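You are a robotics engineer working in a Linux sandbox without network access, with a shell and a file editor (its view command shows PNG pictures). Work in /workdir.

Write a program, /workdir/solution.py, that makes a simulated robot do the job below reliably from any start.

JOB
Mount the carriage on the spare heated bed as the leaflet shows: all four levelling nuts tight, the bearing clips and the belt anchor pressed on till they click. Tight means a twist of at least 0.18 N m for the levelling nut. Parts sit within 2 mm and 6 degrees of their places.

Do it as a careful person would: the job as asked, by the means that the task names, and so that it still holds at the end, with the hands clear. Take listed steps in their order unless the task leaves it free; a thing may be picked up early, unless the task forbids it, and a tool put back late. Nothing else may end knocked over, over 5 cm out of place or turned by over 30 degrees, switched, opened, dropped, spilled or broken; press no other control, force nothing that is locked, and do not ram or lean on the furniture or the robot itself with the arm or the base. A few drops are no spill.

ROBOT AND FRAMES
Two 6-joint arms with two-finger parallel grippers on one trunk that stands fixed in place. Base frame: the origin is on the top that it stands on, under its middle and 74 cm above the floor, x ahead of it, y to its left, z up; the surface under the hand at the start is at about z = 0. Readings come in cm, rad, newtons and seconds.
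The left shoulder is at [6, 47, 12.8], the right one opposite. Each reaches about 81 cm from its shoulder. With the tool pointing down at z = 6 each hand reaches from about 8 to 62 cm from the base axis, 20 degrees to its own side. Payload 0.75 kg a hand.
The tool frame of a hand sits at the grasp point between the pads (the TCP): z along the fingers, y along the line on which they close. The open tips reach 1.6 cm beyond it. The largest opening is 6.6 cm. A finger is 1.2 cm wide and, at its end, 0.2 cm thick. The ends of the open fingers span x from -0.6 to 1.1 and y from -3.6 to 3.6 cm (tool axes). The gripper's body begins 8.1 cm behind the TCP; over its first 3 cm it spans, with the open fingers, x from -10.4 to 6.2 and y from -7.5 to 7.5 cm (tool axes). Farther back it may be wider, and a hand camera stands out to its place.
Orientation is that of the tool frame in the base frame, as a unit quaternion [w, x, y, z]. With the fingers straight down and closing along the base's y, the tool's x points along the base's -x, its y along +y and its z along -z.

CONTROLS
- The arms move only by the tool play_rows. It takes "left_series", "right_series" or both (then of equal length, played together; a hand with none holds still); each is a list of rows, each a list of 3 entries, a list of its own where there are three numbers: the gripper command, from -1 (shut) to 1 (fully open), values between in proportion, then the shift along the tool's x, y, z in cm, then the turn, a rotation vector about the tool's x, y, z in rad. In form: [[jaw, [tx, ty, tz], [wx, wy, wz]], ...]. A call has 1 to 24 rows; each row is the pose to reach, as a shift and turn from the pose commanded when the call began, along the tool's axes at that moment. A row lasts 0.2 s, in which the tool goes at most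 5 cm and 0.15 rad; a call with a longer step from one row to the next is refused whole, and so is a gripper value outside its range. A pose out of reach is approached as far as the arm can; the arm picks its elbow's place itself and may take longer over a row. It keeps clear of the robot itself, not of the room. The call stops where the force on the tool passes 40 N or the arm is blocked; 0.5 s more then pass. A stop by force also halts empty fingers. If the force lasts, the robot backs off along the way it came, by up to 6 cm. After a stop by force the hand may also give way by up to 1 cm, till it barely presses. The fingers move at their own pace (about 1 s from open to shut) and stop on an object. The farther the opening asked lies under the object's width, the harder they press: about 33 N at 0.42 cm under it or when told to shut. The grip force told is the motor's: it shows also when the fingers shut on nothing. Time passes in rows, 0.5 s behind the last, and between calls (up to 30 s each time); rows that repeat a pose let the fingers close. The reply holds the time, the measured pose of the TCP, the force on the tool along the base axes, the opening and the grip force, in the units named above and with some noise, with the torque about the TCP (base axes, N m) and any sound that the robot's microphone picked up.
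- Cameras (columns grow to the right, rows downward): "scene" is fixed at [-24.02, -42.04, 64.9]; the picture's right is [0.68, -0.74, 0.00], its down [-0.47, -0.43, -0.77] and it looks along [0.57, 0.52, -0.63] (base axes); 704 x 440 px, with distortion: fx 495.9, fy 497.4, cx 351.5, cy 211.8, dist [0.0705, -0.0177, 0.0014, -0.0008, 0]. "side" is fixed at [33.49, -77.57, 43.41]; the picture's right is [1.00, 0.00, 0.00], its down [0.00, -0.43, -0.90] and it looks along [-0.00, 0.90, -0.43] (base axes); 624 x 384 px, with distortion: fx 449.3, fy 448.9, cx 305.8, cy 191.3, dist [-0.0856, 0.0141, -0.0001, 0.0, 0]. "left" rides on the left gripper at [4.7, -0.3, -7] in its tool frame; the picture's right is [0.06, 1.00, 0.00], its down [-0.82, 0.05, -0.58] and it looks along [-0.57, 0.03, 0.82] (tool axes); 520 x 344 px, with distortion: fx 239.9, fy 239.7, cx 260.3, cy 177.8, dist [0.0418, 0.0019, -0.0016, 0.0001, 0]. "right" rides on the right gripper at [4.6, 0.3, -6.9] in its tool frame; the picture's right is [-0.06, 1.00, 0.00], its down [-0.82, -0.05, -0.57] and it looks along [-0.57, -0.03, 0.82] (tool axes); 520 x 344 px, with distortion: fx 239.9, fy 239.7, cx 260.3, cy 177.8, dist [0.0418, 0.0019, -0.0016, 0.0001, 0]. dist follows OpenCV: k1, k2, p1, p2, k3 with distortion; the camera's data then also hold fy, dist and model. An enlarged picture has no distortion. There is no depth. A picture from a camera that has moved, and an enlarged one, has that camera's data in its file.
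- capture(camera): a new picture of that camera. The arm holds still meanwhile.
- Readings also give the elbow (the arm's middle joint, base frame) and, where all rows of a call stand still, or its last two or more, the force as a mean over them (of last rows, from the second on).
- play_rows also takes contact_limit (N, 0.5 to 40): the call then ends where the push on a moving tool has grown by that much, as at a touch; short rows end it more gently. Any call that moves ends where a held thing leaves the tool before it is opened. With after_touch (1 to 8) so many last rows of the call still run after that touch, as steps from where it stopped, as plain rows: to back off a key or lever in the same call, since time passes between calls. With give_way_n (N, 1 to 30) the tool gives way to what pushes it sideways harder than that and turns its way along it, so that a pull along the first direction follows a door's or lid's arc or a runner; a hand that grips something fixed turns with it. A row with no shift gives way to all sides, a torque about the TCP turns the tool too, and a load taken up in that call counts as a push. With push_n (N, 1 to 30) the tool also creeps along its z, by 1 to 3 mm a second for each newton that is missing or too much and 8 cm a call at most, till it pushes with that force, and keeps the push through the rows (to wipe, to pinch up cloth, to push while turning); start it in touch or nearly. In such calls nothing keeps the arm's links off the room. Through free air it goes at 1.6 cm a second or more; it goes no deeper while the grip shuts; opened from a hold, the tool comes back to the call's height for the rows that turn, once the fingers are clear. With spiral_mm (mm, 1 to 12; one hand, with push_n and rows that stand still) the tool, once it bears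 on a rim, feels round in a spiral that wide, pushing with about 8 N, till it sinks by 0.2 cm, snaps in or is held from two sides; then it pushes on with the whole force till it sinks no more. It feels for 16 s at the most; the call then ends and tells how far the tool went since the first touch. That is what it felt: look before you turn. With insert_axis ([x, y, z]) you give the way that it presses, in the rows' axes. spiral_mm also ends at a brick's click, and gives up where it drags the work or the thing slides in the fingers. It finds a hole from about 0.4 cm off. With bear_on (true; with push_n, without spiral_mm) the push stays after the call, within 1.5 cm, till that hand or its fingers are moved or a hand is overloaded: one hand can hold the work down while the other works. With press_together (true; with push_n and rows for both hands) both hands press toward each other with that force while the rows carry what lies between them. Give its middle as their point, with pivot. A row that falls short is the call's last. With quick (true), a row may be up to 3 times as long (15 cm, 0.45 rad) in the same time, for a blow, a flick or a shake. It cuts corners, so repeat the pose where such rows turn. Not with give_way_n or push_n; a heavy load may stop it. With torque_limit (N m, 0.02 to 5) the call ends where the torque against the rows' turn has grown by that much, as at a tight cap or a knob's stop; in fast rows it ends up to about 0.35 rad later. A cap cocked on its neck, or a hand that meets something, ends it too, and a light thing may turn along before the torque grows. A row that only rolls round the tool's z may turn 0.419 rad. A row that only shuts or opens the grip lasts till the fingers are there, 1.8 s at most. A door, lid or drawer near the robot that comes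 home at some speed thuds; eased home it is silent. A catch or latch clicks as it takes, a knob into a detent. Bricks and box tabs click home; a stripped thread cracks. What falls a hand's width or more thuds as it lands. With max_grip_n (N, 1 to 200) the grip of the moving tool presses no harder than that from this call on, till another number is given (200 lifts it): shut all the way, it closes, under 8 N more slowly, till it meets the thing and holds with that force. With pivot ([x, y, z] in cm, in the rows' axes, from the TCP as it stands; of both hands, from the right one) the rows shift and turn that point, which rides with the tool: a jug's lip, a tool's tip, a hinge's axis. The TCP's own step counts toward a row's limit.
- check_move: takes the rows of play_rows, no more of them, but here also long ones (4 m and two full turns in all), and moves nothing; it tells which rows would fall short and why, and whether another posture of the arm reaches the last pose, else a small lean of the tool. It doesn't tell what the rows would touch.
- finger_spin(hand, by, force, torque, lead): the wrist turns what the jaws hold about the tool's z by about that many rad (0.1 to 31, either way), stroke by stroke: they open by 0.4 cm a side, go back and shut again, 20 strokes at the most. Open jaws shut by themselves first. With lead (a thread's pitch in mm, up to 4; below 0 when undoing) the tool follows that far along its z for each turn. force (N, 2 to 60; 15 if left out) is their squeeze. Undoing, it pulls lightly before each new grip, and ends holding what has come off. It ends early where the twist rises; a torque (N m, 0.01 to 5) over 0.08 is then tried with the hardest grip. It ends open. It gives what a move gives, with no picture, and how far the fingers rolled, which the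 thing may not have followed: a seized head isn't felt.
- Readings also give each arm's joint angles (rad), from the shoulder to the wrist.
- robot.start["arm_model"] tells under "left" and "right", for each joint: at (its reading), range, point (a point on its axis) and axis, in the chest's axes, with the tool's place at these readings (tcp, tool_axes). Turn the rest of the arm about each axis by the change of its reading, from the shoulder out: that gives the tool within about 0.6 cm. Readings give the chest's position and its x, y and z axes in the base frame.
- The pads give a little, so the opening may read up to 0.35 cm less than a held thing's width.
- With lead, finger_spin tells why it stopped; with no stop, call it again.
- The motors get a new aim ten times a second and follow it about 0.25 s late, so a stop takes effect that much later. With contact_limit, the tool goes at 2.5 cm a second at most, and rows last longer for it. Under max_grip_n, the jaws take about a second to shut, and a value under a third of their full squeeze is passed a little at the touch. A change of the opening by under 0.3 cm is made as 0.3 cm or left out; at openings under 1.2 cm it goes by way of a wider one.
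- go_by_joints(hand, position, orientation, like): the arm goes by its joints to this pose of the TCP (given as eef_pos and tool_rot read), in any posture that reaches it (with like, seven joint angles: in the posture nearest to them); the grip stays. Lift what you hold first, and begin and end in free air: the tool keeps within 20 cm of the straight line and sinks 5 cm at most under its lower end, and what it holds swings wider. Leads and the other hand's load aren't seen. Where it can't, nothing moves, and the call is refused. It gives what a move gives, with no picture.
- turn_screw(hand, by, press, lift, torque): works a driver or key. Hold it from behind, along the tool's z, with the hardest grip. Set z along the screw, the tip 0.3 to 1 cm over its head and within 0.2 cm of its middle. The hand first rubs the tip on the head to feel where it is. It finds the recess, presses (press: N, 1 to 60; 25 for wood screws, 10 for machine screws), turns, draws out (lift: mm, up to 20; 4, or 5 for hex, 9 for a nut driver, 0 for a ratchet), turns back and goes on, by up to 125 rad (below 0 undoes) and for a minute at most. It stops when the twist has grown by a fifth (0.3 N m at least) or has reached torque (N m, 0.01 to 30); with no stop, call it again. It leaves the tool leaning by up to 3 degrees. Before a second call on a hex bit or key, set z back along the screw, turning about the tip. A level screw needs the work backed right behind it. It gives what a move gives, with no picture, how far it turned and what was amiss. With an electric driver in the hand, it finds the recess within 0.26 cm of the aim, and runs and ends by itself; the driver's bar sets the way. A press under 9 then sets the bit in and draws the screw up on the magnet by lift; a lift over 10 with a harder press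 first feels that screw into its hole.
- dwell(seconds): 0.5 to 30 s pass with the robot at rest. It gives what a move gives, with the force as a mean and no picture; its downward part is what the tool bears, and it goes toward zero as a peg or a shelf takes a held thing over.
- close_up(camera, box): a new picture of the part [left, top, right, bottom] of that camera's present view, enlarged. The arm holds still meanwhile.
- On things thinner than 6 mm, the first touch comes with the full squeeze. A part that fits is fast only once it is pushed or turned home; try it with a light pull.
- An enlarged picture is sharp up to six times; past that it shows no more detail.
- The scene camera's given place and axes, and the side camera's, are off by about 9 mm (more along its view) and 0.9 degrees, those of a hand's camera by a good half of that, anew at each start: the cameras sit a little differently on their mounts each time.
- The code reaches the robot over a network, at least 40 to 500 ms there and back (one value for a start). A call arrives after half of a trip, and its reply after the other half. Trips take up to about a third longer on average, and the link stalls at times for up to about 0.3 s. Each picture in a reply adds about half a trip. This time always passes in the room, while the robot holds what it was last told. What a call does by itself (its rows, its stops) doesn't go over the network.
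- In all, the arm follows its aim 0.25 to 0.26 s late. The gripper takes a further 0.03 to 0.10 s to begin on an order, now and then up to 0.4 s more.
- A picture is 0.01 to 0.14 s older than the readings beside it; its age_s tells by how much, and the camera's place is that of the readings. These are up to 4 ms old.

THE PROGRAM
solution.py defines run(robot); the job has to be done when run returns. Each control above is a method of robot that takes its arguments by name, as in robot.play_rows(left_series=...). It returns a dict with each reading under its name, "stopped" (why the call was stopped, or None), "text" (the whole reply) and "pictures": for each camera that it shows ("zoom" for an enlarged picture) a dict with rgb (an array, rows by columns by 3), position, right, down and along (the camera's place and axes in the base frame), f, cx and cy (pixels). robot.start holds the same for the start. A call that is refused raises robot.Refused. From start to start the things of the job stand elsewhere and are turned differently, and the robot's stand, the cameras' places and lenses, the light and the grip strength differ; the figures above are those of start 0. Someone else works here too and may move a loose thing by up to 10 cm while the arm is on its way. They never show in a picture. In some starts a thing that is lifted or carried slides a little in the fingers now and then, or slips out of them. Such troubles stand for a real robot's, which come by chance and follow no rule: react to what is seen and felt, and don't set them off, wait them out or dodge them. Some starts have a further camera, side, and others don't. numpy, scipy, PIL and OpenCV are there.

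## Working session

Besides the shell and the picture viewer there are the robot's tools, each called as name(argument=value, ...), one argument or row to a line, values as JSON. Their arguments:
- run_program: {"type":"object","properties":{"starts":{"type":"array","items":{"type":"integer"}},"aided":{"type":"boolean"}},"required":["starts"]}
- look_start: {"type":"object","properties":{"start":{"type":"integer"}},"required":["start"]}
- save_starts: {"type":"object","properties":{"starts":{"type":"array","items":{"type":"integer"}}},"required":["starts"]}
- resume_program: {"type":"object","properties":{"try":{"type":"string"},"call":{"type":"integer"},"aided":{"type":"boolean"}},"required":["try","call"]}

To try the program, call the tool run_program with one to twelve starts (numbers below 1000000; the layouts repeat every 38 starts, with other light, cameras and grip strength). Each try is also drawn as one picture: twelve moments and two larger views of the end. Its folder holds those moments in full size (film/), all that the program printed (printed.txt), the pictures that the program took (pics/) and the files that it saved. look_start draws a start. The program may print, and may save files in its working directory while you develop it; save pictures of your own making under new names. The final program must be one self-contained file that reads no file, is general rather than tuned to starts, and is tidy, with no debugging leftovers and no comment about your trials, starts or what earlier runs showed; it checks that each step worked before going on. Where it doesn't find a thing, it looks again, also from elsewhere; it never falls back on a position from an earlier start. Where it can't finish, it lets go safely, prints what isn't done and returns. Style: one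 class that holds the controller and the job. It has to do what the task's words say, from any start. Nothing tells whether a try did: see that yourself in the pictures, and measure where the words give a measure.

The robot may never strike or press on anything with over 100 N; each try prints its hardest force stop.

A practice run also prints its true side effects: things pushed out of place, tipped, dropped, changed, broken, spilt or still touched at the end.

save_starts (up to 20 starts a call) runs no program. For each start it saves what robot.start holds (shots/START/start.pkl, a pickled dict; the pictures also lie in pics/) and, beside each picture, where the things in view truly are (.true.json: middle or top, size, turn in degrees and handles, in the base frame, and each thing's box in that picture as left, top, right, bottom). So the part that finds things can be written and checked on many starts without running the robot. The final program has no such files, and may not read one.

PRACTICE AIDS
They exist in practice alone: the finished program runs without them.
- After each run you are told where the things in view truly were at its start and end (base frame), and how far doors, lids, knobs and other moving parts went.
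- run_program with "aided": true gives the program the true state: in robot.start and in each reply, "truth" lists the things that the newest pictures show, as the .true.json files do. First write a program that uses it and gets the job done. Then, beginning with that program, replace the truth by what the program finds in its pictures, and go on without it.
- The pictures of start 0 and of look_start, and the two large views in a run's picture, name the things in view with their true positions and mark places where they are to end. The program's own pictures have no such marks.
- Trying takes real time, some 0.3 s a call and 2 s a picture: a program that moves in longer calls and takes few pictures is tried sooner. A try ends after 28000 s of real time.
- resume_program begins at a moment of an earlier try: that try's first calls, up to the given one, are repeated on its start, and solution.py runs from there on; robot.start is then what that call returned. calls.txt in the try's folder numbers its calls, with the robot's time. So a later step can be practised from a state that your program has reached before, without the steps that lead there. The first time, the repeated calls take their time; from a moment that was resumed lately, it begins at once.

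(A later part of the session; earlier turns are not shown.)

```bash
cd /workdir; ls; wc -l src/*; cat src/d_control.py
```

```text
clean.sh
dev
mk.sh
pics
runs
shots
solution.py
src
src_036
start0
v
  170 src/a_geometry.py
  155 src/b_shapes.py
  380 src/c_vision.py
  438 src/d_control.py
   83 src/e_find.py
  265 src/f_handle.py
  234 src/g_place.py
 1725 total


# ------------------------------------------------------------------- controller and the job

# How far an arm may be from its drawing: joint zeros, camera seat, and the height and lean of its foot.
ARM_SPREAD = np.r_[0.02, 0.01, 0.01, 0.05, 0.05, 0.08, [1.0] * 3, [0.008] * 3, 0.1, 0.1, 0.1, 0.003, 0.003]
TRAVEL_HEIGHT = 10
JAW_GAP = 1.3
LEANS = (0, 10, -10, 20, -20, 30, -30, 38, -38, 45, -45)
# In a tight place the jaws may be turned and tipped by so many degrees from a part's faces; it then follows them.
SKEWS = list(product((0, 15, -15), (0, 12, -12)))
ANY_TURN, HALF_TURN = np.arange(0, 360, 15) * DEG, (0, np.pi)
# For each part: the grip that fits it (its spins and leans, the fingertips' height on the part, and where along
# the pads it sits), the turns that leave it the same, the share of its outline that a good fit explains, the
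# heights over its seat at which it begins to go in and at which it is surely in, its play there in x and y, and
# whether it snaps on or else how far off its seat a picture may show it.
KINDS = {
    "spacer": Record(spins=(), leans=LEANS[:5], height=0.6, pad=0.3, turns=ANY_TURN, score=0.5,
                     entry=3.6, inside=3.27, play=(0.1, 0.1), snaps=False, leeway=(0.4, 0.4, 0.4)),
    "carriage": Record(spins=(0, 180), leans=(0,), height=0.12, pad=0.35, turns=HALF_TURN, score=0.6,
                       entry=1.8, inside=1.47, play=(0.1, 0.1), snaps=False, leeway=(0.4, 0.4, 0.3)),
    "nut": Record(spins=(), leans=LEANS[:5], height=0.3, pad=0.3, turns=ANY_TURN, score=0.5,
                  entry=1.4, inside=1.07, play=(0.1, 0.1), snaps=False),
    "bearing": Record(spins=(0, 180), leans=LEANS[:3], height=0.65, pad=0.3, turns=HALF_TURN, score=0.55,
                      entry=0.4, inside=0.18, play=(0.3, 0.06), snaps=False, leeway=(0.25, 0.16, 0.2)),
    "clip": Record(spins=(90, 270), leans=(0,), height=0.8, pad=0.3, turns=HALF_TURN, score=0.6,
                   entry=0.6, inside=0.3, play=(0.2, 0.05), snaps=True),
    "anchor": Record(spins=(0, 90, 180, 270), leans=(0,), height=0.9, pad=0.3, turns=HALF_TURN, score=0.6,
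                     entry=0.9, inside=0.3, play=(0.07, 0.07), snaps=True),
}
PLATE_HEIGHT = 2.2
# The steps of the leaflet: each kind of part with its seats in the bed's frame.
STEPS = {"spacer": [shift(x, y) for x, y in STUDS], "carriage": [shift(z=PLATE_HEIGHT)],
         "nut": [shift(x, y, PLATE_HEIGHT) for x, y in STUDS],
         "bearing": [shift(x, y, PLATE_HEIGHT) for x, y in CRADLES],
         "clip": [shift(x, y, PLATE_HEIGHT) for x, y in CRADLES], "anchor": [shift(z=PLATE_HEIGHT)]}
JOINT_STIFFNESS, WRIST_STIFFNESS, WRIST_FRICTION = 295, 13.3, 0.055
# With the elbow bent less than this, the arm wanders up and down by itself.
STEADY_ELBOW = 0.8
NUT_OPENING, ROLL, TWIST = 5.0, 2.7, 0.31


class Assembler:
    """Drives the two arms and does the job."""

    def __init__(self, robot):
        self.robot = robot
        self.state = robot.start
        self.pictures = robot.start["pictures"]
        self.wood = {name: wood_chroma(picture) for name, picture in self.pictures.items()}
        self.arms = {hand: Record(errors=np.zeros(len(ARM_SPREAD)), command=None, opening=FULL_OPENING,
                                  held=None, fingers=None, sightings=[]) for hand in SIDE}
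        self.bed = None
        self.far_edge = np.full(len(GRID), 50.0)
        self.parts = []
        self.mounted = []
        self.bare = None
        self.clicks = 0
        self.surveys = 0

    # ---- readings and calibrated kinematics

    def call(self, control, **arguments):
        reply = getattr(self.robot, control)(**arguments)
        if "left_joint angles" in reply:
            self.state = reply
        self.clicks += any(sound in str(reply.get("heard")) for sound in ("snap", "click"))
        return reply

    def joints(self, hand):
        """The joint readings, refined with the finer reading of the tool's place."""
        joints = np.array(self.state[hand + "_joint angles"])[[0, 1, 3, 4, 5, 6]]
        places = forward(hand, joints + 1e-5 * np.eye(7, 6))[:, :3, 3]
        return joints + 1e-5 * (self.state[hand + "_eef_pos"] - places[6]) @ np.linalg.pinv(places[:6] - places[6])

    def width(self, hand):
        return self.state[hand + "_gripper_width"]

    @staticmethod
    def foot(hand, errors):
        return shift(6, 47 * SIDE[hand]) @ twist(np.r_[errors[12:], 0]) @ shift(-6, -47 * SIDE[hand])

    def tool(self, hand, joints=None, errors=None):
        """The true pose of the tool at some joint readings."""
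        joints = self.joints(hand) if joints is None else joints
        errors = self.arms[hand].errors if errors is None else errors
        return self.foot(hand, errors) @ forward(hand, joints + errors[:6])

    def mount(self, hand, errors=None):
        errors = self.arms[hand].errors if errors is None else errors
        return CAMERA_MOUNT[hand] @ twist(errors[6:12])

    def solve(self, hand, tool, roll=None):
        """The joint readings at which the tool truly has a pose, or None if it is out of reach.

        Coming from a given roll, the wrist stays at the end of its range rather than jump to the other end.
        """
        errors = self.arms[hand].errors
        joints = inverse(hand, inv(self.foot(hand, errors)) @ tool)
        if joints is None:
            return None
        joints = joints - errors[:6]
        if roll is not None:
            joints[5] = np.clip(np.unwrap([roll, joints[5]])[1], *0.999 * JOINT_RANGE[:, 5])
        inside = (joints > JOINT_RANGE[0]).all() and (joints < JOINT_RANGE[1]).all()
        return joints if inside and clear_of_wall(hand, joints) else None

    # ---- motion

    def slack(self, hand, joints):
        held = self.arms[hand].held
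        return joint_slack(hand, joints, 0.22 if held and held.kind == "carriage" else 0)

    def resync(self, hand):
        """Makes the arm's command known again after a call that has changed it by itself."""
        arm, joints = self.arms[hand], self.joints(hand)
        arm.command = joints - np.mean(self.slack(hand, joints), 0)
        target = forward(hand, arm.command)
        try:
            self.call("go_by_joints", hand=hand, position=target[:3, 3].tolist(), like=self.state[hand + "_joint angles"],
                      orientation=np.roll(Rotation.from_matrix(target[:3, :3]).as_quat(), 1).tolist())
        except self.robot.Refused:
            arm.command = joints

    def send(self, hand, commands):
        """Plays joint commands as rows. Returns the last reply; a stop ends the series."""
        arm, dense = self.arms[hand], []
        for before, after in zip([arm.command] + commands, commands):
            for count in range(int(np.abs(after - before).max() / 0.15) + 1, 200):
                between = np.linspace(before, after, count + 1)
                steps = untwist(inv(forward(hand, between[:-1])) @ forward(hand, between[1:]))
                if length(steps[:, :3]).max() < 4.5 and length(steps[:, 3:]).max() < 0.14:
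                    break
            dense += list(between[1:])
        for batch in np.array_split(np.array(dense), (len(dense) + 19) // 20):
            steps = untwist(inv(forward(hand, arm.command)) @ forward(hand, batch))
            reply = self.play(hand, steps, batch[-1])
            if reply["stopped"]:
                break
        return reply

    def play(self, hand, steps, command, **limits):
        """Plays shifts and turns that end at a joint command."""
        arm = self.arms[hand]
        jaw = float(np.clip(2 * arm.opening / FULL_OPENING - 1, -1, 1))
        reply = self.call("play_rows", **{hand + "_series": [[jaw, step[:3], step[3:]] for step in steps.tolist()]}, **limits)
        arm.command = command
        if reply["stopped"]:
            self.resync(hand)
        if arm.held and self.width(hand) < arm.held.width - 0.5:
            raise InterruptedError(f"the {arm.held.kind} has slipped out of the {hand} hand")
        return reply

    def roll(self, hand, angle, pace=0.41, **limits):
        """Rolls the tool about its own axis to an angle, clockwise from the middle of its range."""
        command = self.arms[hand].command
        way = angle + SIDE[hand] * command[5]
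        shares = np.r_[np.linspace(0, 1, int(abs(way) / pace) + 2)[1:], 1]
        return self.play(hand, np.outer(shares, (0, 0, 0, 0, 0, way)), np.r_[command[:5], -SIDE[hand] * angle], **limits)

    def follow(self, hand, path):
        """Drives the joints through a path of readings, leading each by its friction."""
        arm, here = self.arms[hand], self.joints(hand)
        moving = np.abs(np.array(path) - here).max(0) > 4e-4
        lag, commands, previous = here - arm.command, [], here
        for joints in path:
            rising, falling = self.slack(hand, joints)
            if np.abs(joints - here).max() < 0.1:
                rising, falling = np.minimum(rising, lag), np.maximum(falling, lag)
            step = (joints - previous) * moving
            lag = np.where(step > 0, rising, np.where(step < 0, falling, lag))
            commands += [] if commands else [here - lag]
            commands.append(joints - lag)
            previous = joints
        self.send(hand, commands)

    @staticmethod
    def eased(rows):
        """Shares of a way that takes about so many rows, beginning and ending gently."""
        time = np.linspace(0, 1, int(1.3 * rows) + 3)[1:]
        return time - 0.7 * np.sin(2 * np.pi * time) / (2 * np.pi)

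    def line(self, hand, target, speed=12):
        """Moves the tool straight to a true pose, as far as the arm reaches."""
        start = self.tool(hand)
        step = untwist(inv(start) @ target)
        rows = max(length(step[:3]) / (0.2 * speed), length(step[3:]) / 0.1)
        path = [self.joints(hand)]
        for share in self.eased(rows):
            joints = self.solve(hand, start @ twist(share * step), path[-1][5])
            path += [] if joints is None else [joints]
        if len(path) > 1:
            self.follow(hand, path[1:])

    def swing(self, hand, goal):
        """Moves by the joints to a set of readings."""
        here = self.joints(hand)
        rows = np.abs((goal - here) / (0.07, 0.07, 0.09, 0.11, 0.11, 0.11)).max()
        self.follow(hand, [here + share * (goal - here) for share in self.eased(rows)])

    def relax(self, hand):
        """Puts each joint's command in the middle of its friction, where the joint doesn't creep."""
        joints = self.joints(hand)
        self.send(hand, list(np.linspace(self.arms[hand].command, joints - np.mean(self.slack(hand, joints), 0), 4)[1:]))

    def radius(self, hand):
        return length(self.tool(hand)[:2, 3] - shoulder(hand)[:2])

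    def sink(self, hand, depth):
        """Lowers or lifts the tool a little by the shoulder alone, which gives the cleanest path."""
        arm, joints = self.arms[hand], self.joints(hand)
        goal = arm.command.copy()
        goal[1] = joints[1] + depth / self.radius(hand) - self.slack(hand, joints)[int(depth < 0)][1]
        self.send(hand, list(np.linspace(arm.command, goal, 5)[1:]))

    def hover(self, hand, tool, height):
        """Goes to where the shoulder alone can lower the tool by a height into a pose."""
        joints = self.solve(hand, tool)
        if joints is not None:
            self.line(hand, self.tool(hand, joints - SHOULDER * height / self.radius(hand)), speed=6)
            self.relax(hand)

    def trim(self, hand, offset, goal, tolerance, twist_tolerance):
        """Steers the wrist until a frame on the tool, lowered by the shoulder, would land on a goal."""
        def miss(joints):
            for _ in range(2):
                joints = joints + SHOULDER * ((self.tool(hand, joints) @ offset)[2, 3] - goal[2, 3]) / radius
            landed = self.tool(hand, joints) @ offset
            return np.r_[goal[:2, 3] - landed[:2, 3], heading(goal @ inv(landed))]

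        radius = self.radius(hand)
        for attempt in range(10):
            joints = self.joints(hand)
            error = miss(joints)
            self.say('  trim', error * [1, 1, 57])
            if length(error[:2]) < tolerance * (1 + attempt / 10) and abs(error[2]) < twist_tolerance * (1 + attempt / 10):
                break
            step = -np.linalg.solve(jacobian(miss, joints)[:, 3:], error)
            command = self.arms[hand].command + np.r_[0, 0, 0, step] * (1 if length(error[:2]) > 0.15 else 0.7)
            # The robot ignores very small changes, so the shoulder makes a detour within its friction.
            self.send(hand, [command - 0.005 * SHOULDER, command] * 2)

    def feel_down(self, hand, offset, height, step=0.25):
        """Lowers a frame on the tool to a height, or until it meets something. Tells how far above it stays."""
        def above():
            return (self.tool(hand) @ offset)[2, 3] - height

        self.sink(hand, max(above() - 2 * step, 0.1))
        pressed, softness = 0, max(1, (self.radius(hand) / 46) ** 2)
        while above() > 0.05 and pressed < softness * (0.3 if above() < 3 * step else 0.6):
            before, way = above(), min(step, above() + 0.05)
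            command = self.arms[hand].command + SHOULDER * way / self.radius(hand)
            self.send(hand, [command] * 2)
            pressed = max(0, pressed + way - before + above())
            self.say('  feel %.2f %.2f' % (above(), pressed), (self.tool(hand) @ offset)[:2, 3], self.state[hand + '_wrist_force'])
        return above()

    def press(self, hand, force):
        """Pushes straight down with about a force (N), to which the shoulder and the elbow each give their share."""
        arm, joints = self.arms[hand], self.joints(hand)
        rising, falling = self.slack(hand, joints)
        goal = joints - (rising + (falling - rising) * (1 - SHOULDER) / 2)
        goal += joint_torques(hand, joints, [(5, (0, 0, -force), TIP)]) / JOINT_STIFFNESS
        goal = np.where((0, 1, 1, 0, 0, 0), goal, arm.command)
        self.send(hand, list(np.linspace(arm.command, goal, 4)[1:]) + [goal])

    def clearance(self, tool, opening, blocks=()):
        """Least room between the hand and the table, the trunk, the leaflets and some blocks."""
        points = hand_points(opening)
        margin = np.clip(-0.12 * points[:, 2], 0, 1)
        points = apply(tool, points)
        x, y, z = points.T
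        trunk = np.hypot(x + 0.35 * np.maximum(z - 11, 0), y) - np.interp(z, (4, 7, 11, 13, 40), (5.1, 4.3, 3.5, 2.3, 7))
        gaps = [z + 0.3, trunk, np.maximum((np.interp(y, GRID, self.far_edge) - x) * 0.9 + z * 0.43, z - 30)]
        for frame, half, radius, top in blocks:
            local = apply(inv(frame), points)
            gaps.append(np.maximum(beside(local, half) - radius, local[:, 2] - top))
        return (np.min(gaps, 0) - margin).min()

    def travel(self, hand, target):
        """Goes to a pose by way of a height at which the hand passes over everything."""
        arm, goal = self.arms[hand], self.raised(hand, target, 0)
        for other in SIDE.keys() - {hand}:
            if self.tool(other)[1, 3] * SIDE[other] < 42 and target[1, 3] * SIDE[hand] < 46:
                self.park(other)
        ends = [self.tool(hand), target]
        for height in range(TRAVEL_HEIGHT, 34, 4):
            ways = [self.raised(hand, end, height) for end in ends]
            tools = self.tool(hand, np.linspace(*ways, 15))
            if min(min(self.clearance(tool, arm.opening), tool[2, 3] - 8.5) for tool in tools[1:-1]) > 0.5:
                break
        if ends[0][2, 3] < height - 0.5:
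            self.line(hand, self.tool(hand, ways[0]), speed=18)
        self.swing(hand, ways[1])
        if length(ways[1] - goal) > 1e-3:
            self.line(hand, self.tool(hand, goal), speed=18)

    def raised(self, hand, tool, height):
        """Joint readings for a pose lifted to a height, drawn toward the shoulder as far as need be."""
        inward = unit(shoulder(hand)[:2] - tool[:2, 3])
        for distance in np.arange(0, 30, 0.5):
            joints = self.solve(hand, shift(*distance * inward, max(0, height - tool[2, 3])) @ tool)
            if joints is not None:
                return joints
        return self.joints(hand)

    def park(self, hand):
        self.travel(hand, shift(34, 47 * SIDE[hand], 20) @ DOWN)

    # ---- pictures

    def look(self, hand, at=None, zoom=1):
        """A picture from a hand, with the camera's calibrated pose; enlarged round a point if one is given."""
        camera = self.tool(hand) @ self.mount(hand)
        if zoom == 1:
            picture = self.call("capture", camera=hand)["pictures"][hand]
        else:
            whole = make_view(self.pictures[hand], self.wood[hand])
            whole.pose, size = camera, np.array(whole.free.shape[::-1])
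            corner = np.clip(project(whole, np.eye(4), at) - size / zoom / 2, 0, size - size / zoom)
            area = np.r_[corner, corner + size / zoom].astype(int).tolist()
            picture = self.call("close_up", camera=hand, box=area)["pictures"]["zoom"]
        view = make_view(picture, self.wood[hand])
        view.pose, view.tool, view.joints = camera, self.tool(hand), self.joints(hand)
        hulls = [(hull + (0, self.width(hand) / 2, 0)) * (1, side, 1) for hull in FINGER_HULLS for side in (-1, 1)]
        view.free = 1 - silhouette(view, view.tool, hulls, 3)
        return view

    def viewpoint(self, hand, point, distance, spin=0.0, lean=0.0, way=0.0):
        """A clear tool pose that points at a place from a distance, leaning as little as it must, or None."""
        swing = np.arctan2(*(point - shoulder(hand))[1::-1])
        for out, extra in product(sorted(np.arange(-25, 56, 5) * DEG, key=abs), (0, 0.5, -0.5, 1.2, -1.2)):
            tool = (shift(*point) @ turn(Z, swing) @ turn(Y, -out) @ turn(Z, way) @ turn(Y, -lean)
                    @ turn(Z, spin - swing + extra - way) @ DOWN @ shift(z=-distance))
            if self.solve(hand, tool) is not None and self.clearance(tool, FULL_OPENING) > 1:
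                return tool
        return None

    def look_at(self, hand, place, distance, spin=0.0, short=0):
        """Goes and takes a picture of a place, pointing so far short of it. Gives None if the hand can't get there."""
        tool = self.viewpoint(hand, apply(shift(*place[:2]) @ turn(Z, spin), (-short, 0, 0)), distance, spin)
        if tool is None:
            return None
        self.travel(hand, tool)
        return self.look(hand)

    # ---- calibration

    def see_fingers(self, hand):
        """Measures where the camera sits on the hand from the outline of the open fingers."""
        view = self.look(hand)
        view.free[:] = 1
        fit = track(view, lambda frame: finger_marks(self.width(hand), (inv(frame) @ view.pose)[:3, 3]), view.tool, [1] * 3 + [0.008] * 3,
                    (28, 20, 12, 6, 3, 2))
        if fit.score > 0.7:
            arm = self.arms[hand]
            arm.fingers = Record(seen=inv(view.pose) @ fit.pose, weights=self.whitening(fit.information, 0.005))
            arm.errors[6:12] = untwist(inv(arm.fingers.seen @ CAMERA_MOUNT[hand]))

    @staticmethod
    def whitening(information, floor, noise=0):
        """Weights that turn the error of a fitted pose into numbers of about one."""
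        spread = inv(information / 2 + 1e-6 * np.eye(6)) + np.diag([floor] * 3 + [floor / 30] * 3) ** 2 + noise
        return np.linalg.cholesky(inv(spread)).T

    def see_bed(self, hand):
        """Adds a measurement of the bed from where the hand is to its calibration."""
        view = self.look(hand)
        fit = fit_bed(view, self.bed)
        if fit:
            seen = inv(view.pose) @ fit.pose
            wobble = 7e-4 * jacobian(lambda joints: untwist(inv(self.tool(hand, joints) @ self.mount(hand) @ seen) @ fit.pose), view.joints)
            self.arms[hand].sightings.append((view.joints, seen, self.whitening(fit.information, 0.01, wobble @ wobble.T)))

    def adjust(self):
        """Fits both arms' errors and the bed's place to all that the cameras have measured."""
        def unpack(scaled):
            bed = shift(*scaled[:2] * 3) @ self.bed @ turn(Z, scaled[2] * 0.1)
            return bed, dict(zip(SIDE, scaled[3:].reshape(2, -1) * ARM_SPREAD))

        def misses(scaled):
            bed, errors = unpack(scaled)
            out = [scaled]
            for hand, arm in self.arms.items():
                mount = self.mount(hand, errors[hand])
                if arm.fingers:
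                    out.append(arm.fingers.weights @ untwist(inv(mount @ arm.fingers.seen)))
                if arm.sightings:
                    joints, seen, weights = map(np.array, zip(*arm.sightings))
                    apart = untwist(inv(self.tool(hand, joints, errors[hand]) @ mount @ seen) @ bed)
                    out.append(np.einsum("nij,nj->ni", weights, apart).ravel())
            return np.concatenate(out)

        start = np.concatenate([np.zeros(3)] + [arm.errors / ARM_SPREAD for arm in self.arms.values()])
        start = least_squares(misses, start, max_nfev=6).x
        self.bed, errors = unpack(least_squares(misses, start, loss="soft_l1", f_scale=2, max_nfev=30).x)
        for hand, arm in self.arms.items():
            arm.errors = errors[hand]

    def find_bed(self):
        """Finds the bed with the left hand: where the first pictures show red, or else here and there on the table."""
        views = [make_view(picture, self.wood[name]) for name, picture in self.pictures.items()]
        places = [guess[:2, 3] for view in views for guess in red_places(view)[:1]]
        places = [place for place in places if length(place - shoulder("left")[:2]) < 65]
        for place, spin in product(places + list(product((32, 22, 42), (10, 25, -5))), (0, -0.8)):
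            for _ in range(2):
                view = self.look_at("left", place, 23, spin, 7)
                reds = red_places(view) if view else []
                fits = [fit for fit in (fit_bed(view, guess) for guess in reds) if fit and tilt(fit.pose) < 0.2]
                if fits:
                    bed = max(fits, key=lambda fit: fit.count).pose
                    self.bed = shift(*bed[:2, 3], BED_HEIGHT) @ turn(Z, heading(bed) % np.pi)
                    self.far_edge[:] = self.bed[0, 3] + 18
                    return
                if not reds:
                    break
                place = reds[0][:2, 3]
        raise RuntimeError("the bed was not found")

    def calibrate(self, hand):
        arm = self.arms[hand]
        for k, spin in enumerate([0, 0.9, 1.7, 2.5, -2.5, -1.7, -0.9, 0.2, 1.3, 2.1, -2.1, -1.3, -0.4, 0.5]):
            if len(arm.sightings) >= 8 and arm.fingers:
                return
            distance, spin = (13, 19)[k % 2], spin + np.arctan2(*(self.bed[:3, 3] - shoulder(hand))[1::-1])
            tool = self.viewpoint(hand, self.bed[:3, 3], distance, spin)
            aim = self.bed[:3, 3] + (0 if tool is None else 4 * tool[:3, 0] * (1, 1, 0))
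            tool = self.viewpoint(hand, aim, distance, spin, 0.2, 2.4 * k)
            if tool is None:
                continue
            self.travel(hand, tool)
            if not arm.fingers:
                self.see_fingers(hand)
            self.see_bed(hand)
            if len(arm.sightings) == 2:
                self.adjust()
        if len(arm.sightings) < 5:
            raise RuntimeError(f"the {hand} arm could not be calibrated on the bed")
```

```bash
cd /workdir; cat src/f_handle.py
```

```text
    # ---- choosing grips

    def blocks(self, besides=None):
        """What stands on the table, as frames with their half sides, corner radii and heights."""
        out = [(self.bed, (12.4, 9.9), 0, 0.3)] + [(self.bed @ shift(x, y), (0, 0), 0.9, STUD_HEIGHT) for x, y in STUDS]
        for frame, parts in ((np.eye(4), self.parts), (self.bed, self.mounted)):
            out += [(frame @ part.pose, *block) for part in parts if part is not besides for block in part.rest.blocks]
        return out

    @staticmethod
    def grips(name, rest, fitting):
        """Ways to hold a part, for fitting it or just for moving it, each with the tool's pose in the part's frame."""
        kind, grips = KINDS[name], []
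        spins = np.arange(0, 360, 15) if rest.round else kind.spins if fitting else (0, 90, 180, 270)
        skews = SKEWS[:1] if fitting or name == "nut" else SKEWS[:3] if rest.round else SKEWS
        for (turned, tipped), lean, spin in product(skews, kind.leans if fitting else LEANS, spins):
            tips = shift(z=kind.height + 0.5 * abs(np.sin(lean * DEG)) + abs(tipped) / 60) @ turn(Z, spin * DEG)
            skew = tips @ turn(Z, turned * DEG) @ turn(X, tipped * DEG) @ inv(tips)
            grips.append(Record(tool=skew @ tips @ turn(Y, lean * DEG) @ DOWN @ shift(-kind.pad, 0, -TIP[2]), skew=skew,
                                width=rest.size[0 if spin % 180 == 90 else 1], style=(lean, 0 if rest.round else spin),
                                cost=abs(lean) / 10 + (spin not in kind.spins) * (not rest.round) + abs(turned) / 4 + abs(tipped) / 4))
        return grips

    def seat_grips(self, hand, kind, seat):
        """The fitting grips with which a hand can bring a part to a seat."""
        grips, costs = self.grips(kind, CARRIAGE if kind == "carriage" else RESTS[kind][0], True), {}
        for grip in grips:
            if grip.style not in costs:
                place = self.best_turn(hand, kind, inv(grip.tool), self.bed @ seat)
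                steady = place is not None and self.solve(hand, place @ grip.tool)[2] > STEADY_ELBOW
                costs[grip.style] = self.effort(hand, place @ grip.tool) if steady else np.inf
            grip.cost += costs[grip.style]
        return [grip for grip in grips if np.isfinite(grip.cost)]

    def reaches(self, hand, tool, opening, blocks=()):
        """Whether a hand can come down to a pose with room to spare."""
        above = shift(z=4) @ tool
        return (self.solve(hand, tool) is not None and self.solve(hand, above) is not None
                and self.clearance(tool, opening, blocks) > 0.2 and self.clearance(above, opening) > 0.2)

    def effort(self, hand, tool):
        """Prefers a wrist near the middle of its range and an arm that isn't stretched."""
        joints = self.solve(hand, tool)
        if joints is None:
            return np.inf
        return 0.2 * abs(joints[5]) + 0.5 * abs(joints[3]) + 5 * max(0, STEADY_ELBOW + 0.15 - joints[2])

    def best_grip(self, hand, part, grips, blocks=None):
        """Of some grips, the one that is easiest where the part lies, or None."""
        blocks = self.blocks(part) if blocks is None else blocks
        near = [block for block in blocks if length(block[0][:2, 3] - part.pose[:2, 3]) < 14 + max(block[1])]
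        best = None
        for grip in grips:
            tool, opening = part.pose @ grip.tool, grip.width + JAW_GAP
            if (best is None or grip.cost < best.cost) and self.reaches(hand, tool, opening, near):
                cost = grip.cost + self.effort(hand, tool) + 2 * max(0, 0.7 - self.clearance(tool, opening, near))
                if best is None or cost < best.cost:
                    best = Record(**{**vars(grip), "cost": cost})
        return best

    def best_turn(self, hand, kind, offset, place):
        """Of the equal ways to set a held part at a place, an easy one in which the camera faces the work, or None."""
        def cost(way):
            tool = way @ inv(offset)
            return self.effort(hand, tool) + 0.07 * tool[:2, 0] @ (self.bed[:2, 3] - place[:2, 3])

        ways = [place @ turn(Z, angle) for angle in KINDS[kind].turns]
        ways = [way for way in ways if self.reaches(hand, way @ shift(z=max(0, KINDS[kind].entry - 2)) @ inv(offset), 4)
                and np.isfinite(cost(way))]
        return min(ways, key=cost, default=None)

    # ---- picking up

    def set_jaws(self, hand, opening):
        arm = self.arms[hand]
        arm.opening = opening
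        self.send(hand, [arm.command] * 2)

    def refit(self, view, part):
        """Fits a loose part closely in a picture. Tells whether it is there."""
        if part.kind == "carriage":
            fit = track_shape(view, part.rest.body, part.pose, (1, 1, 0.4, 0.08, 0.08, 0.1), (14, 10, 6, 4, 3, 2))
            found = fit.score > KINDS[part.kind].score and fit.count > 70
            part.pose = fit.pose if found else part.pose
            return found
        starts = [part.pose]
        if part.kind == "bearing":
            start, strength = find_rings(view, part.pose, 1.2, np.arange(0, 180, 5) * DEG)
            starts = [start] * int(strength > 0.15)
        else:
            for border in patches(view, part.kind):
                starts += [guess.pose for guess in guesses(view, border, part.kind, part.pose[2, 3])
                           if guess.rest is part.rest and length(guess.pose[:2, 3] - part.pose[:2, 3]) < 2]
        fits = [track_part(view, part.kind, part.rest.body, start, (0.5, 0.5, 0.07, 0.004, 0.004, 0.3), (10, 6, 3, 2)) for start in starts]
        best = max(fits, key=lambda fit: fit.count, default=None)
        if best is None or best.score < KINDS[part.kind].score or best.count < 20:
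            return False
        part.pose = shift(*best.pose[:3, 3]) @ turn(Z, heading(best.pose))
        if part.rest.round:
            part.pose = shift(*best.pose[:3, 3])
        elif (inv(part.pose) @ starts[0])[0, 0] < 0 and part.kind != "bearing":
            part.pose = part.pose @ turn(Z, np.pi)
        return True

    def pick(self, hand, part, grips):
        """Takes a loose part with one of some grips. Tells whether the hand holds it."""
        def find_again():
            return self.refit(self.look(hand, part.pose[:3, 3], 1 if part.rest is CARRIAGE else 2.5), part)

        arm, grip = self.arms[hand], self.best_grip(hand, part, grips)
        arm.opening = min(FULL_OPENING, grip.width + JAW_GAP)
        self.travel(hand, shift(z=4) @ part.pose @ grip.tool)
        if not find_again():
            self.look_for(hand, part)
            return False
        grip = self.best_grip(hand, part, grips)
        if grip is None:
            return False
        tool = part.pose @ grip.tool
        arm.opening = min(FULL_OPENING, grip.width + JAW_GAP)
        if length(untwist(inv(self.tool(hand)) @ tool)[3:]) > 0.5:
            self.swing(hand, self.raised(hand, shift(z=4) @ tool, 0))
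        self.line(hand, shift(z=part.rest.size[2] - KINDS[part.kind].height + 0.7) @ tool)
        if not find_again():
            self.look_for(hand, part)
            return False
        return self.grasp(hand, part, grip)

    def grasp(self, hand, part, grip):
        """Comes down on a part from just above, shuts the jaws and lifts. Tells whether the hand holds it."""
        tool = part.pose @ grip.tool
        self.hover(hand, tool, 0.8)
        self.trim(hand, shift(*TIP), tool @ shift(*TIP), 0.12, 0.03)
        self.level_tips(hand, apply(tool, TIP)[2] - 0.15, apply(tool, TIP)[2] + 0.22)
        offset = inv(self.tool(hand)) @ part.pose @ grip.skew
        self.set_jaws(hand, 0)
        if abs(self.width(hand) - grip.width) > 0.45:
            self.say('missed', self.width(hand), grip.width)
            self.let_go(hand)
            return False
        self.forget(part)
        self.arms[hand].held = Record(kind=part.kind, rest=part.rest, width=self.width(hand), grip=grip, origin=part.pose,
                                      offset=shift(y=-offset[1, 3]) @ offset)
        self.say('picked', part.kind, part.pose[:3, 3], offset[:3, 3], self.width(hand), hand, grip.style, untwist(grip.skew)[3:] * 57)
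        self.line(hand, shift(z=3) @ self.tool(hand), speed=6)
        return True

    def let_go(self, hand):
        self.arms[hand].held = None
        self.set_jaws(hand, self.width(hand) + 1)
        self.line(hand, shift(z=4) @ self.tool(hand), speed=8)

    def free_spots(self):
        """Places on the bare table with room round them, those between the two arms first."""
        bare = cv2.erode(self.bare.astype(np.uint8), np.ones((5, 5)))
        spots = np.array([(x, y, 0) for x in range(12, 50, 2) for y in range(-24, 40, 2) if bare[x + 90, y + 90]])
        for frame, half, radius, _ in self.blocks():
            spots = spots[beside(apply(inv(frame), spots), half) > radius + 4]
        return spots[np.argsort(length(spots - (18, 0, 0)))]

    def best_spot(self, hand, offset, takers):
        """Where a hand can put down a part, if possible so that one of the takers' grips gets it from there."""
        options, blocks = [], self.blocks()
        for spot, angle in product(self.free_spots()[:100], np.arange(0, 360, 30) * DEG):
            part = Record(pose=shift(*spot) @ turn(Z, angle))
            if self.reaches(hand, part.pose @ inv(offset), 4.5, blocks):
                grips = [self.best_grip(taker, part, grips) for taker, grips in takers.items()]
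                cost = min((grip.cost for grip in grips if grip), default=50)
                options.append((cost + self.effort(hand, part.pose @ inv(offset)), part.pose))
            if sum(cost < 50 or not takers for cost, _ in options) > 15:
                break
        return min(options, key=lambda option: option[0], default=(0, self.arms[hand].held.origin))[1]

    def carry_level(self, hand, start, goal):
        """Takes the carriage between its stand and the bed, turning it only over the bed, where its corners have room."""
        offset, (x, y) = self.arms[hand].held.offset, self.bed[:2, 3]
        if self.tool("right")[1, 3] > -42:
            self.park("right")
        ends = []
        for end in (start, goal):
            stops = [end[:2, 3], (x, end[1, 3]), (x, y)] if abs(end[1, 3] - y) > 5 else [(x, y)]
            ends.append([shift(*stop, self.bed[2, 3] + 7.5) @ turn(Z, heading(end)) @ inv(offset) for stop in stops])
        for tool in ends[0]:
            self.line(hand, tool)
        self.swing(hand, self.raised(hand, ends[1][-1], 0))
        for tool in ends[1][-2::-1]:
            self.line(hand, tool)
        self.line(hand, goal @ inv(offset), speed=6)

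    def put_down(self, hand, takers):
        """Sets the held part down: the carriage on its stand, any other where one of the takers' grips can get it."""
        held = self.arms[hand].held
        if held.rest is CARRIAGE:
            place = held.origin
            self.carry_level(hand, self.tool(hand) @ held.offset, shift(z=2) @ place)
        else:
            place = self.best_spot(hand, held.offset, takers)
            self.travel(hand, shift(z=3) @ place @ inv(held.offset))
        self.hover(hand, place @ inv(held.offset), 0.7)
        self.feel_down(hand, held.offset, place[2, 3] - 0.2)
        self.relax(hand)
        landed = self.tool(hand) @ held.offset
        self.parts.append(Record(kind=held.kind, rest=held.rest, range=0,
                                 pose=shift(*landed[:2, 3], place[2, 3]) @ turn(Z, heading(landed))))
        self.let_go(hand)

    def fetch(self, kind, seat):
        """Gets a part into a hand that can bring it to a seat, by way of the table if need be. Gives that hand."""
        def easiest(grips_of):
            options = [(self.best_grip(hand, part, grips_of(hand, part)), hand, part)
                       for hand, part in product(SIDE, self.loose(kind))]
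            options = [(grip.cost + (hand == "left"), hand, part) for grip, hand, part in options if grip]
            return min(options, key=lambda option: option[0])[1:] if options else (None, None)

        takers = {hand: self.seat_grips(hand, kind, seat) for hand in SIDE}
        for _ in range(12):
            hand, part = easiest(lambda hand, part: takers[hand])
            if hand:
                if self.pick(hand, part, takers[hand]):
                    return hand
                continue
            if kind == "carriage":
                break
            hand, part = easiest(lambda hand, part: self.grips(kind, part.rest, False))
            if hand is None:
                self.take_stock([view for hand in SIDE for view in self.survey(hand)])
            elif self.pick(hand, part, self.grips(kind, part.rest, False)):
                self.put_down(hand, takers)
        raise RuntimeError(f"no {kind} could be picked up")

    # ---- guiding a part home

    def see_held(self, hand, view):
        """Measures how the held part sits in the fingers, and hides it in the picture."""
        held = self.arms[hand].held
        fit = track_part(view, held.kind, held.rest.body, view.tool @ held.offset, (0.15, 0.15, 0.1, 0.03, 0.03, 0.05), (14, 8, 4, 2))
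        if fit.score > KINDS[held.kind].score:
            held.offset = inv(view.tool) @ fit.pose
        view.free = view.free & ~silhouette(view, view.tool @ held.offset, held.rest.hulls, 4)
        return fit

    def work_shape(self, kind):
        """What guides a kind of part to its seat, before all else that is mounted so far, in the bed's frame."""
        guides, backdrop = list(SOLIDS["bed"]), list(SOLIDS["nest"])
        if kind in ("bearing", "clip", "anchor"):
            guides, backdrop = [], guides + backdrop
        for part in self.mounted:
            solids = [solid for solid in moved(part.pose, part.rest.solids) if solid[2] not in ("hole", "wood")]
            guiding = part.kind == "spacer" if kind == "carriage" else part.kind == "carriage"
            (guides if guiding else backdrop).extend(solids)
        return shape(guides, backdrop)

    def gauge(self, hand, work, zooms=(1, 2.5)):
        """Sees the held part and the work in the same pictures. Gives the work's pose as this hand sees it."""
        held = self.arms[hand].held
        prior, spread = self.bed, np.array((0.2, 0.2, 0.02, 0.002, 0.002, 0.006) if held.kind == "spacer" else (0.3, 0.3, 0.2, 0.01, 0.01, 0.01))
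        for zoom in (1,) if held.rest is CARRIAGE else zooms:
            view = self.look(hand, (self.tool(hand) @ held.offset)[:3, 3], zoom)
            seen = self.see_held(hand, view)
            fit = track_shape(view, self.work_shape(held.kind), prior, spread, (10, 6, 3, 2), work)
            self.say('gauge %.2f %.2f/%d' % (seen.score, fit.score, fit.count), untwist(inv(self.bed) @ fit.pose) * [1, 1, 1, 57, 57, 57], held.offset[:3, 3], held.offset[2, :2] * 57)
            if fit.score > 0.5:
                work, prior, spread = fit.pose, fit.pose, spread / 10
        return work
```

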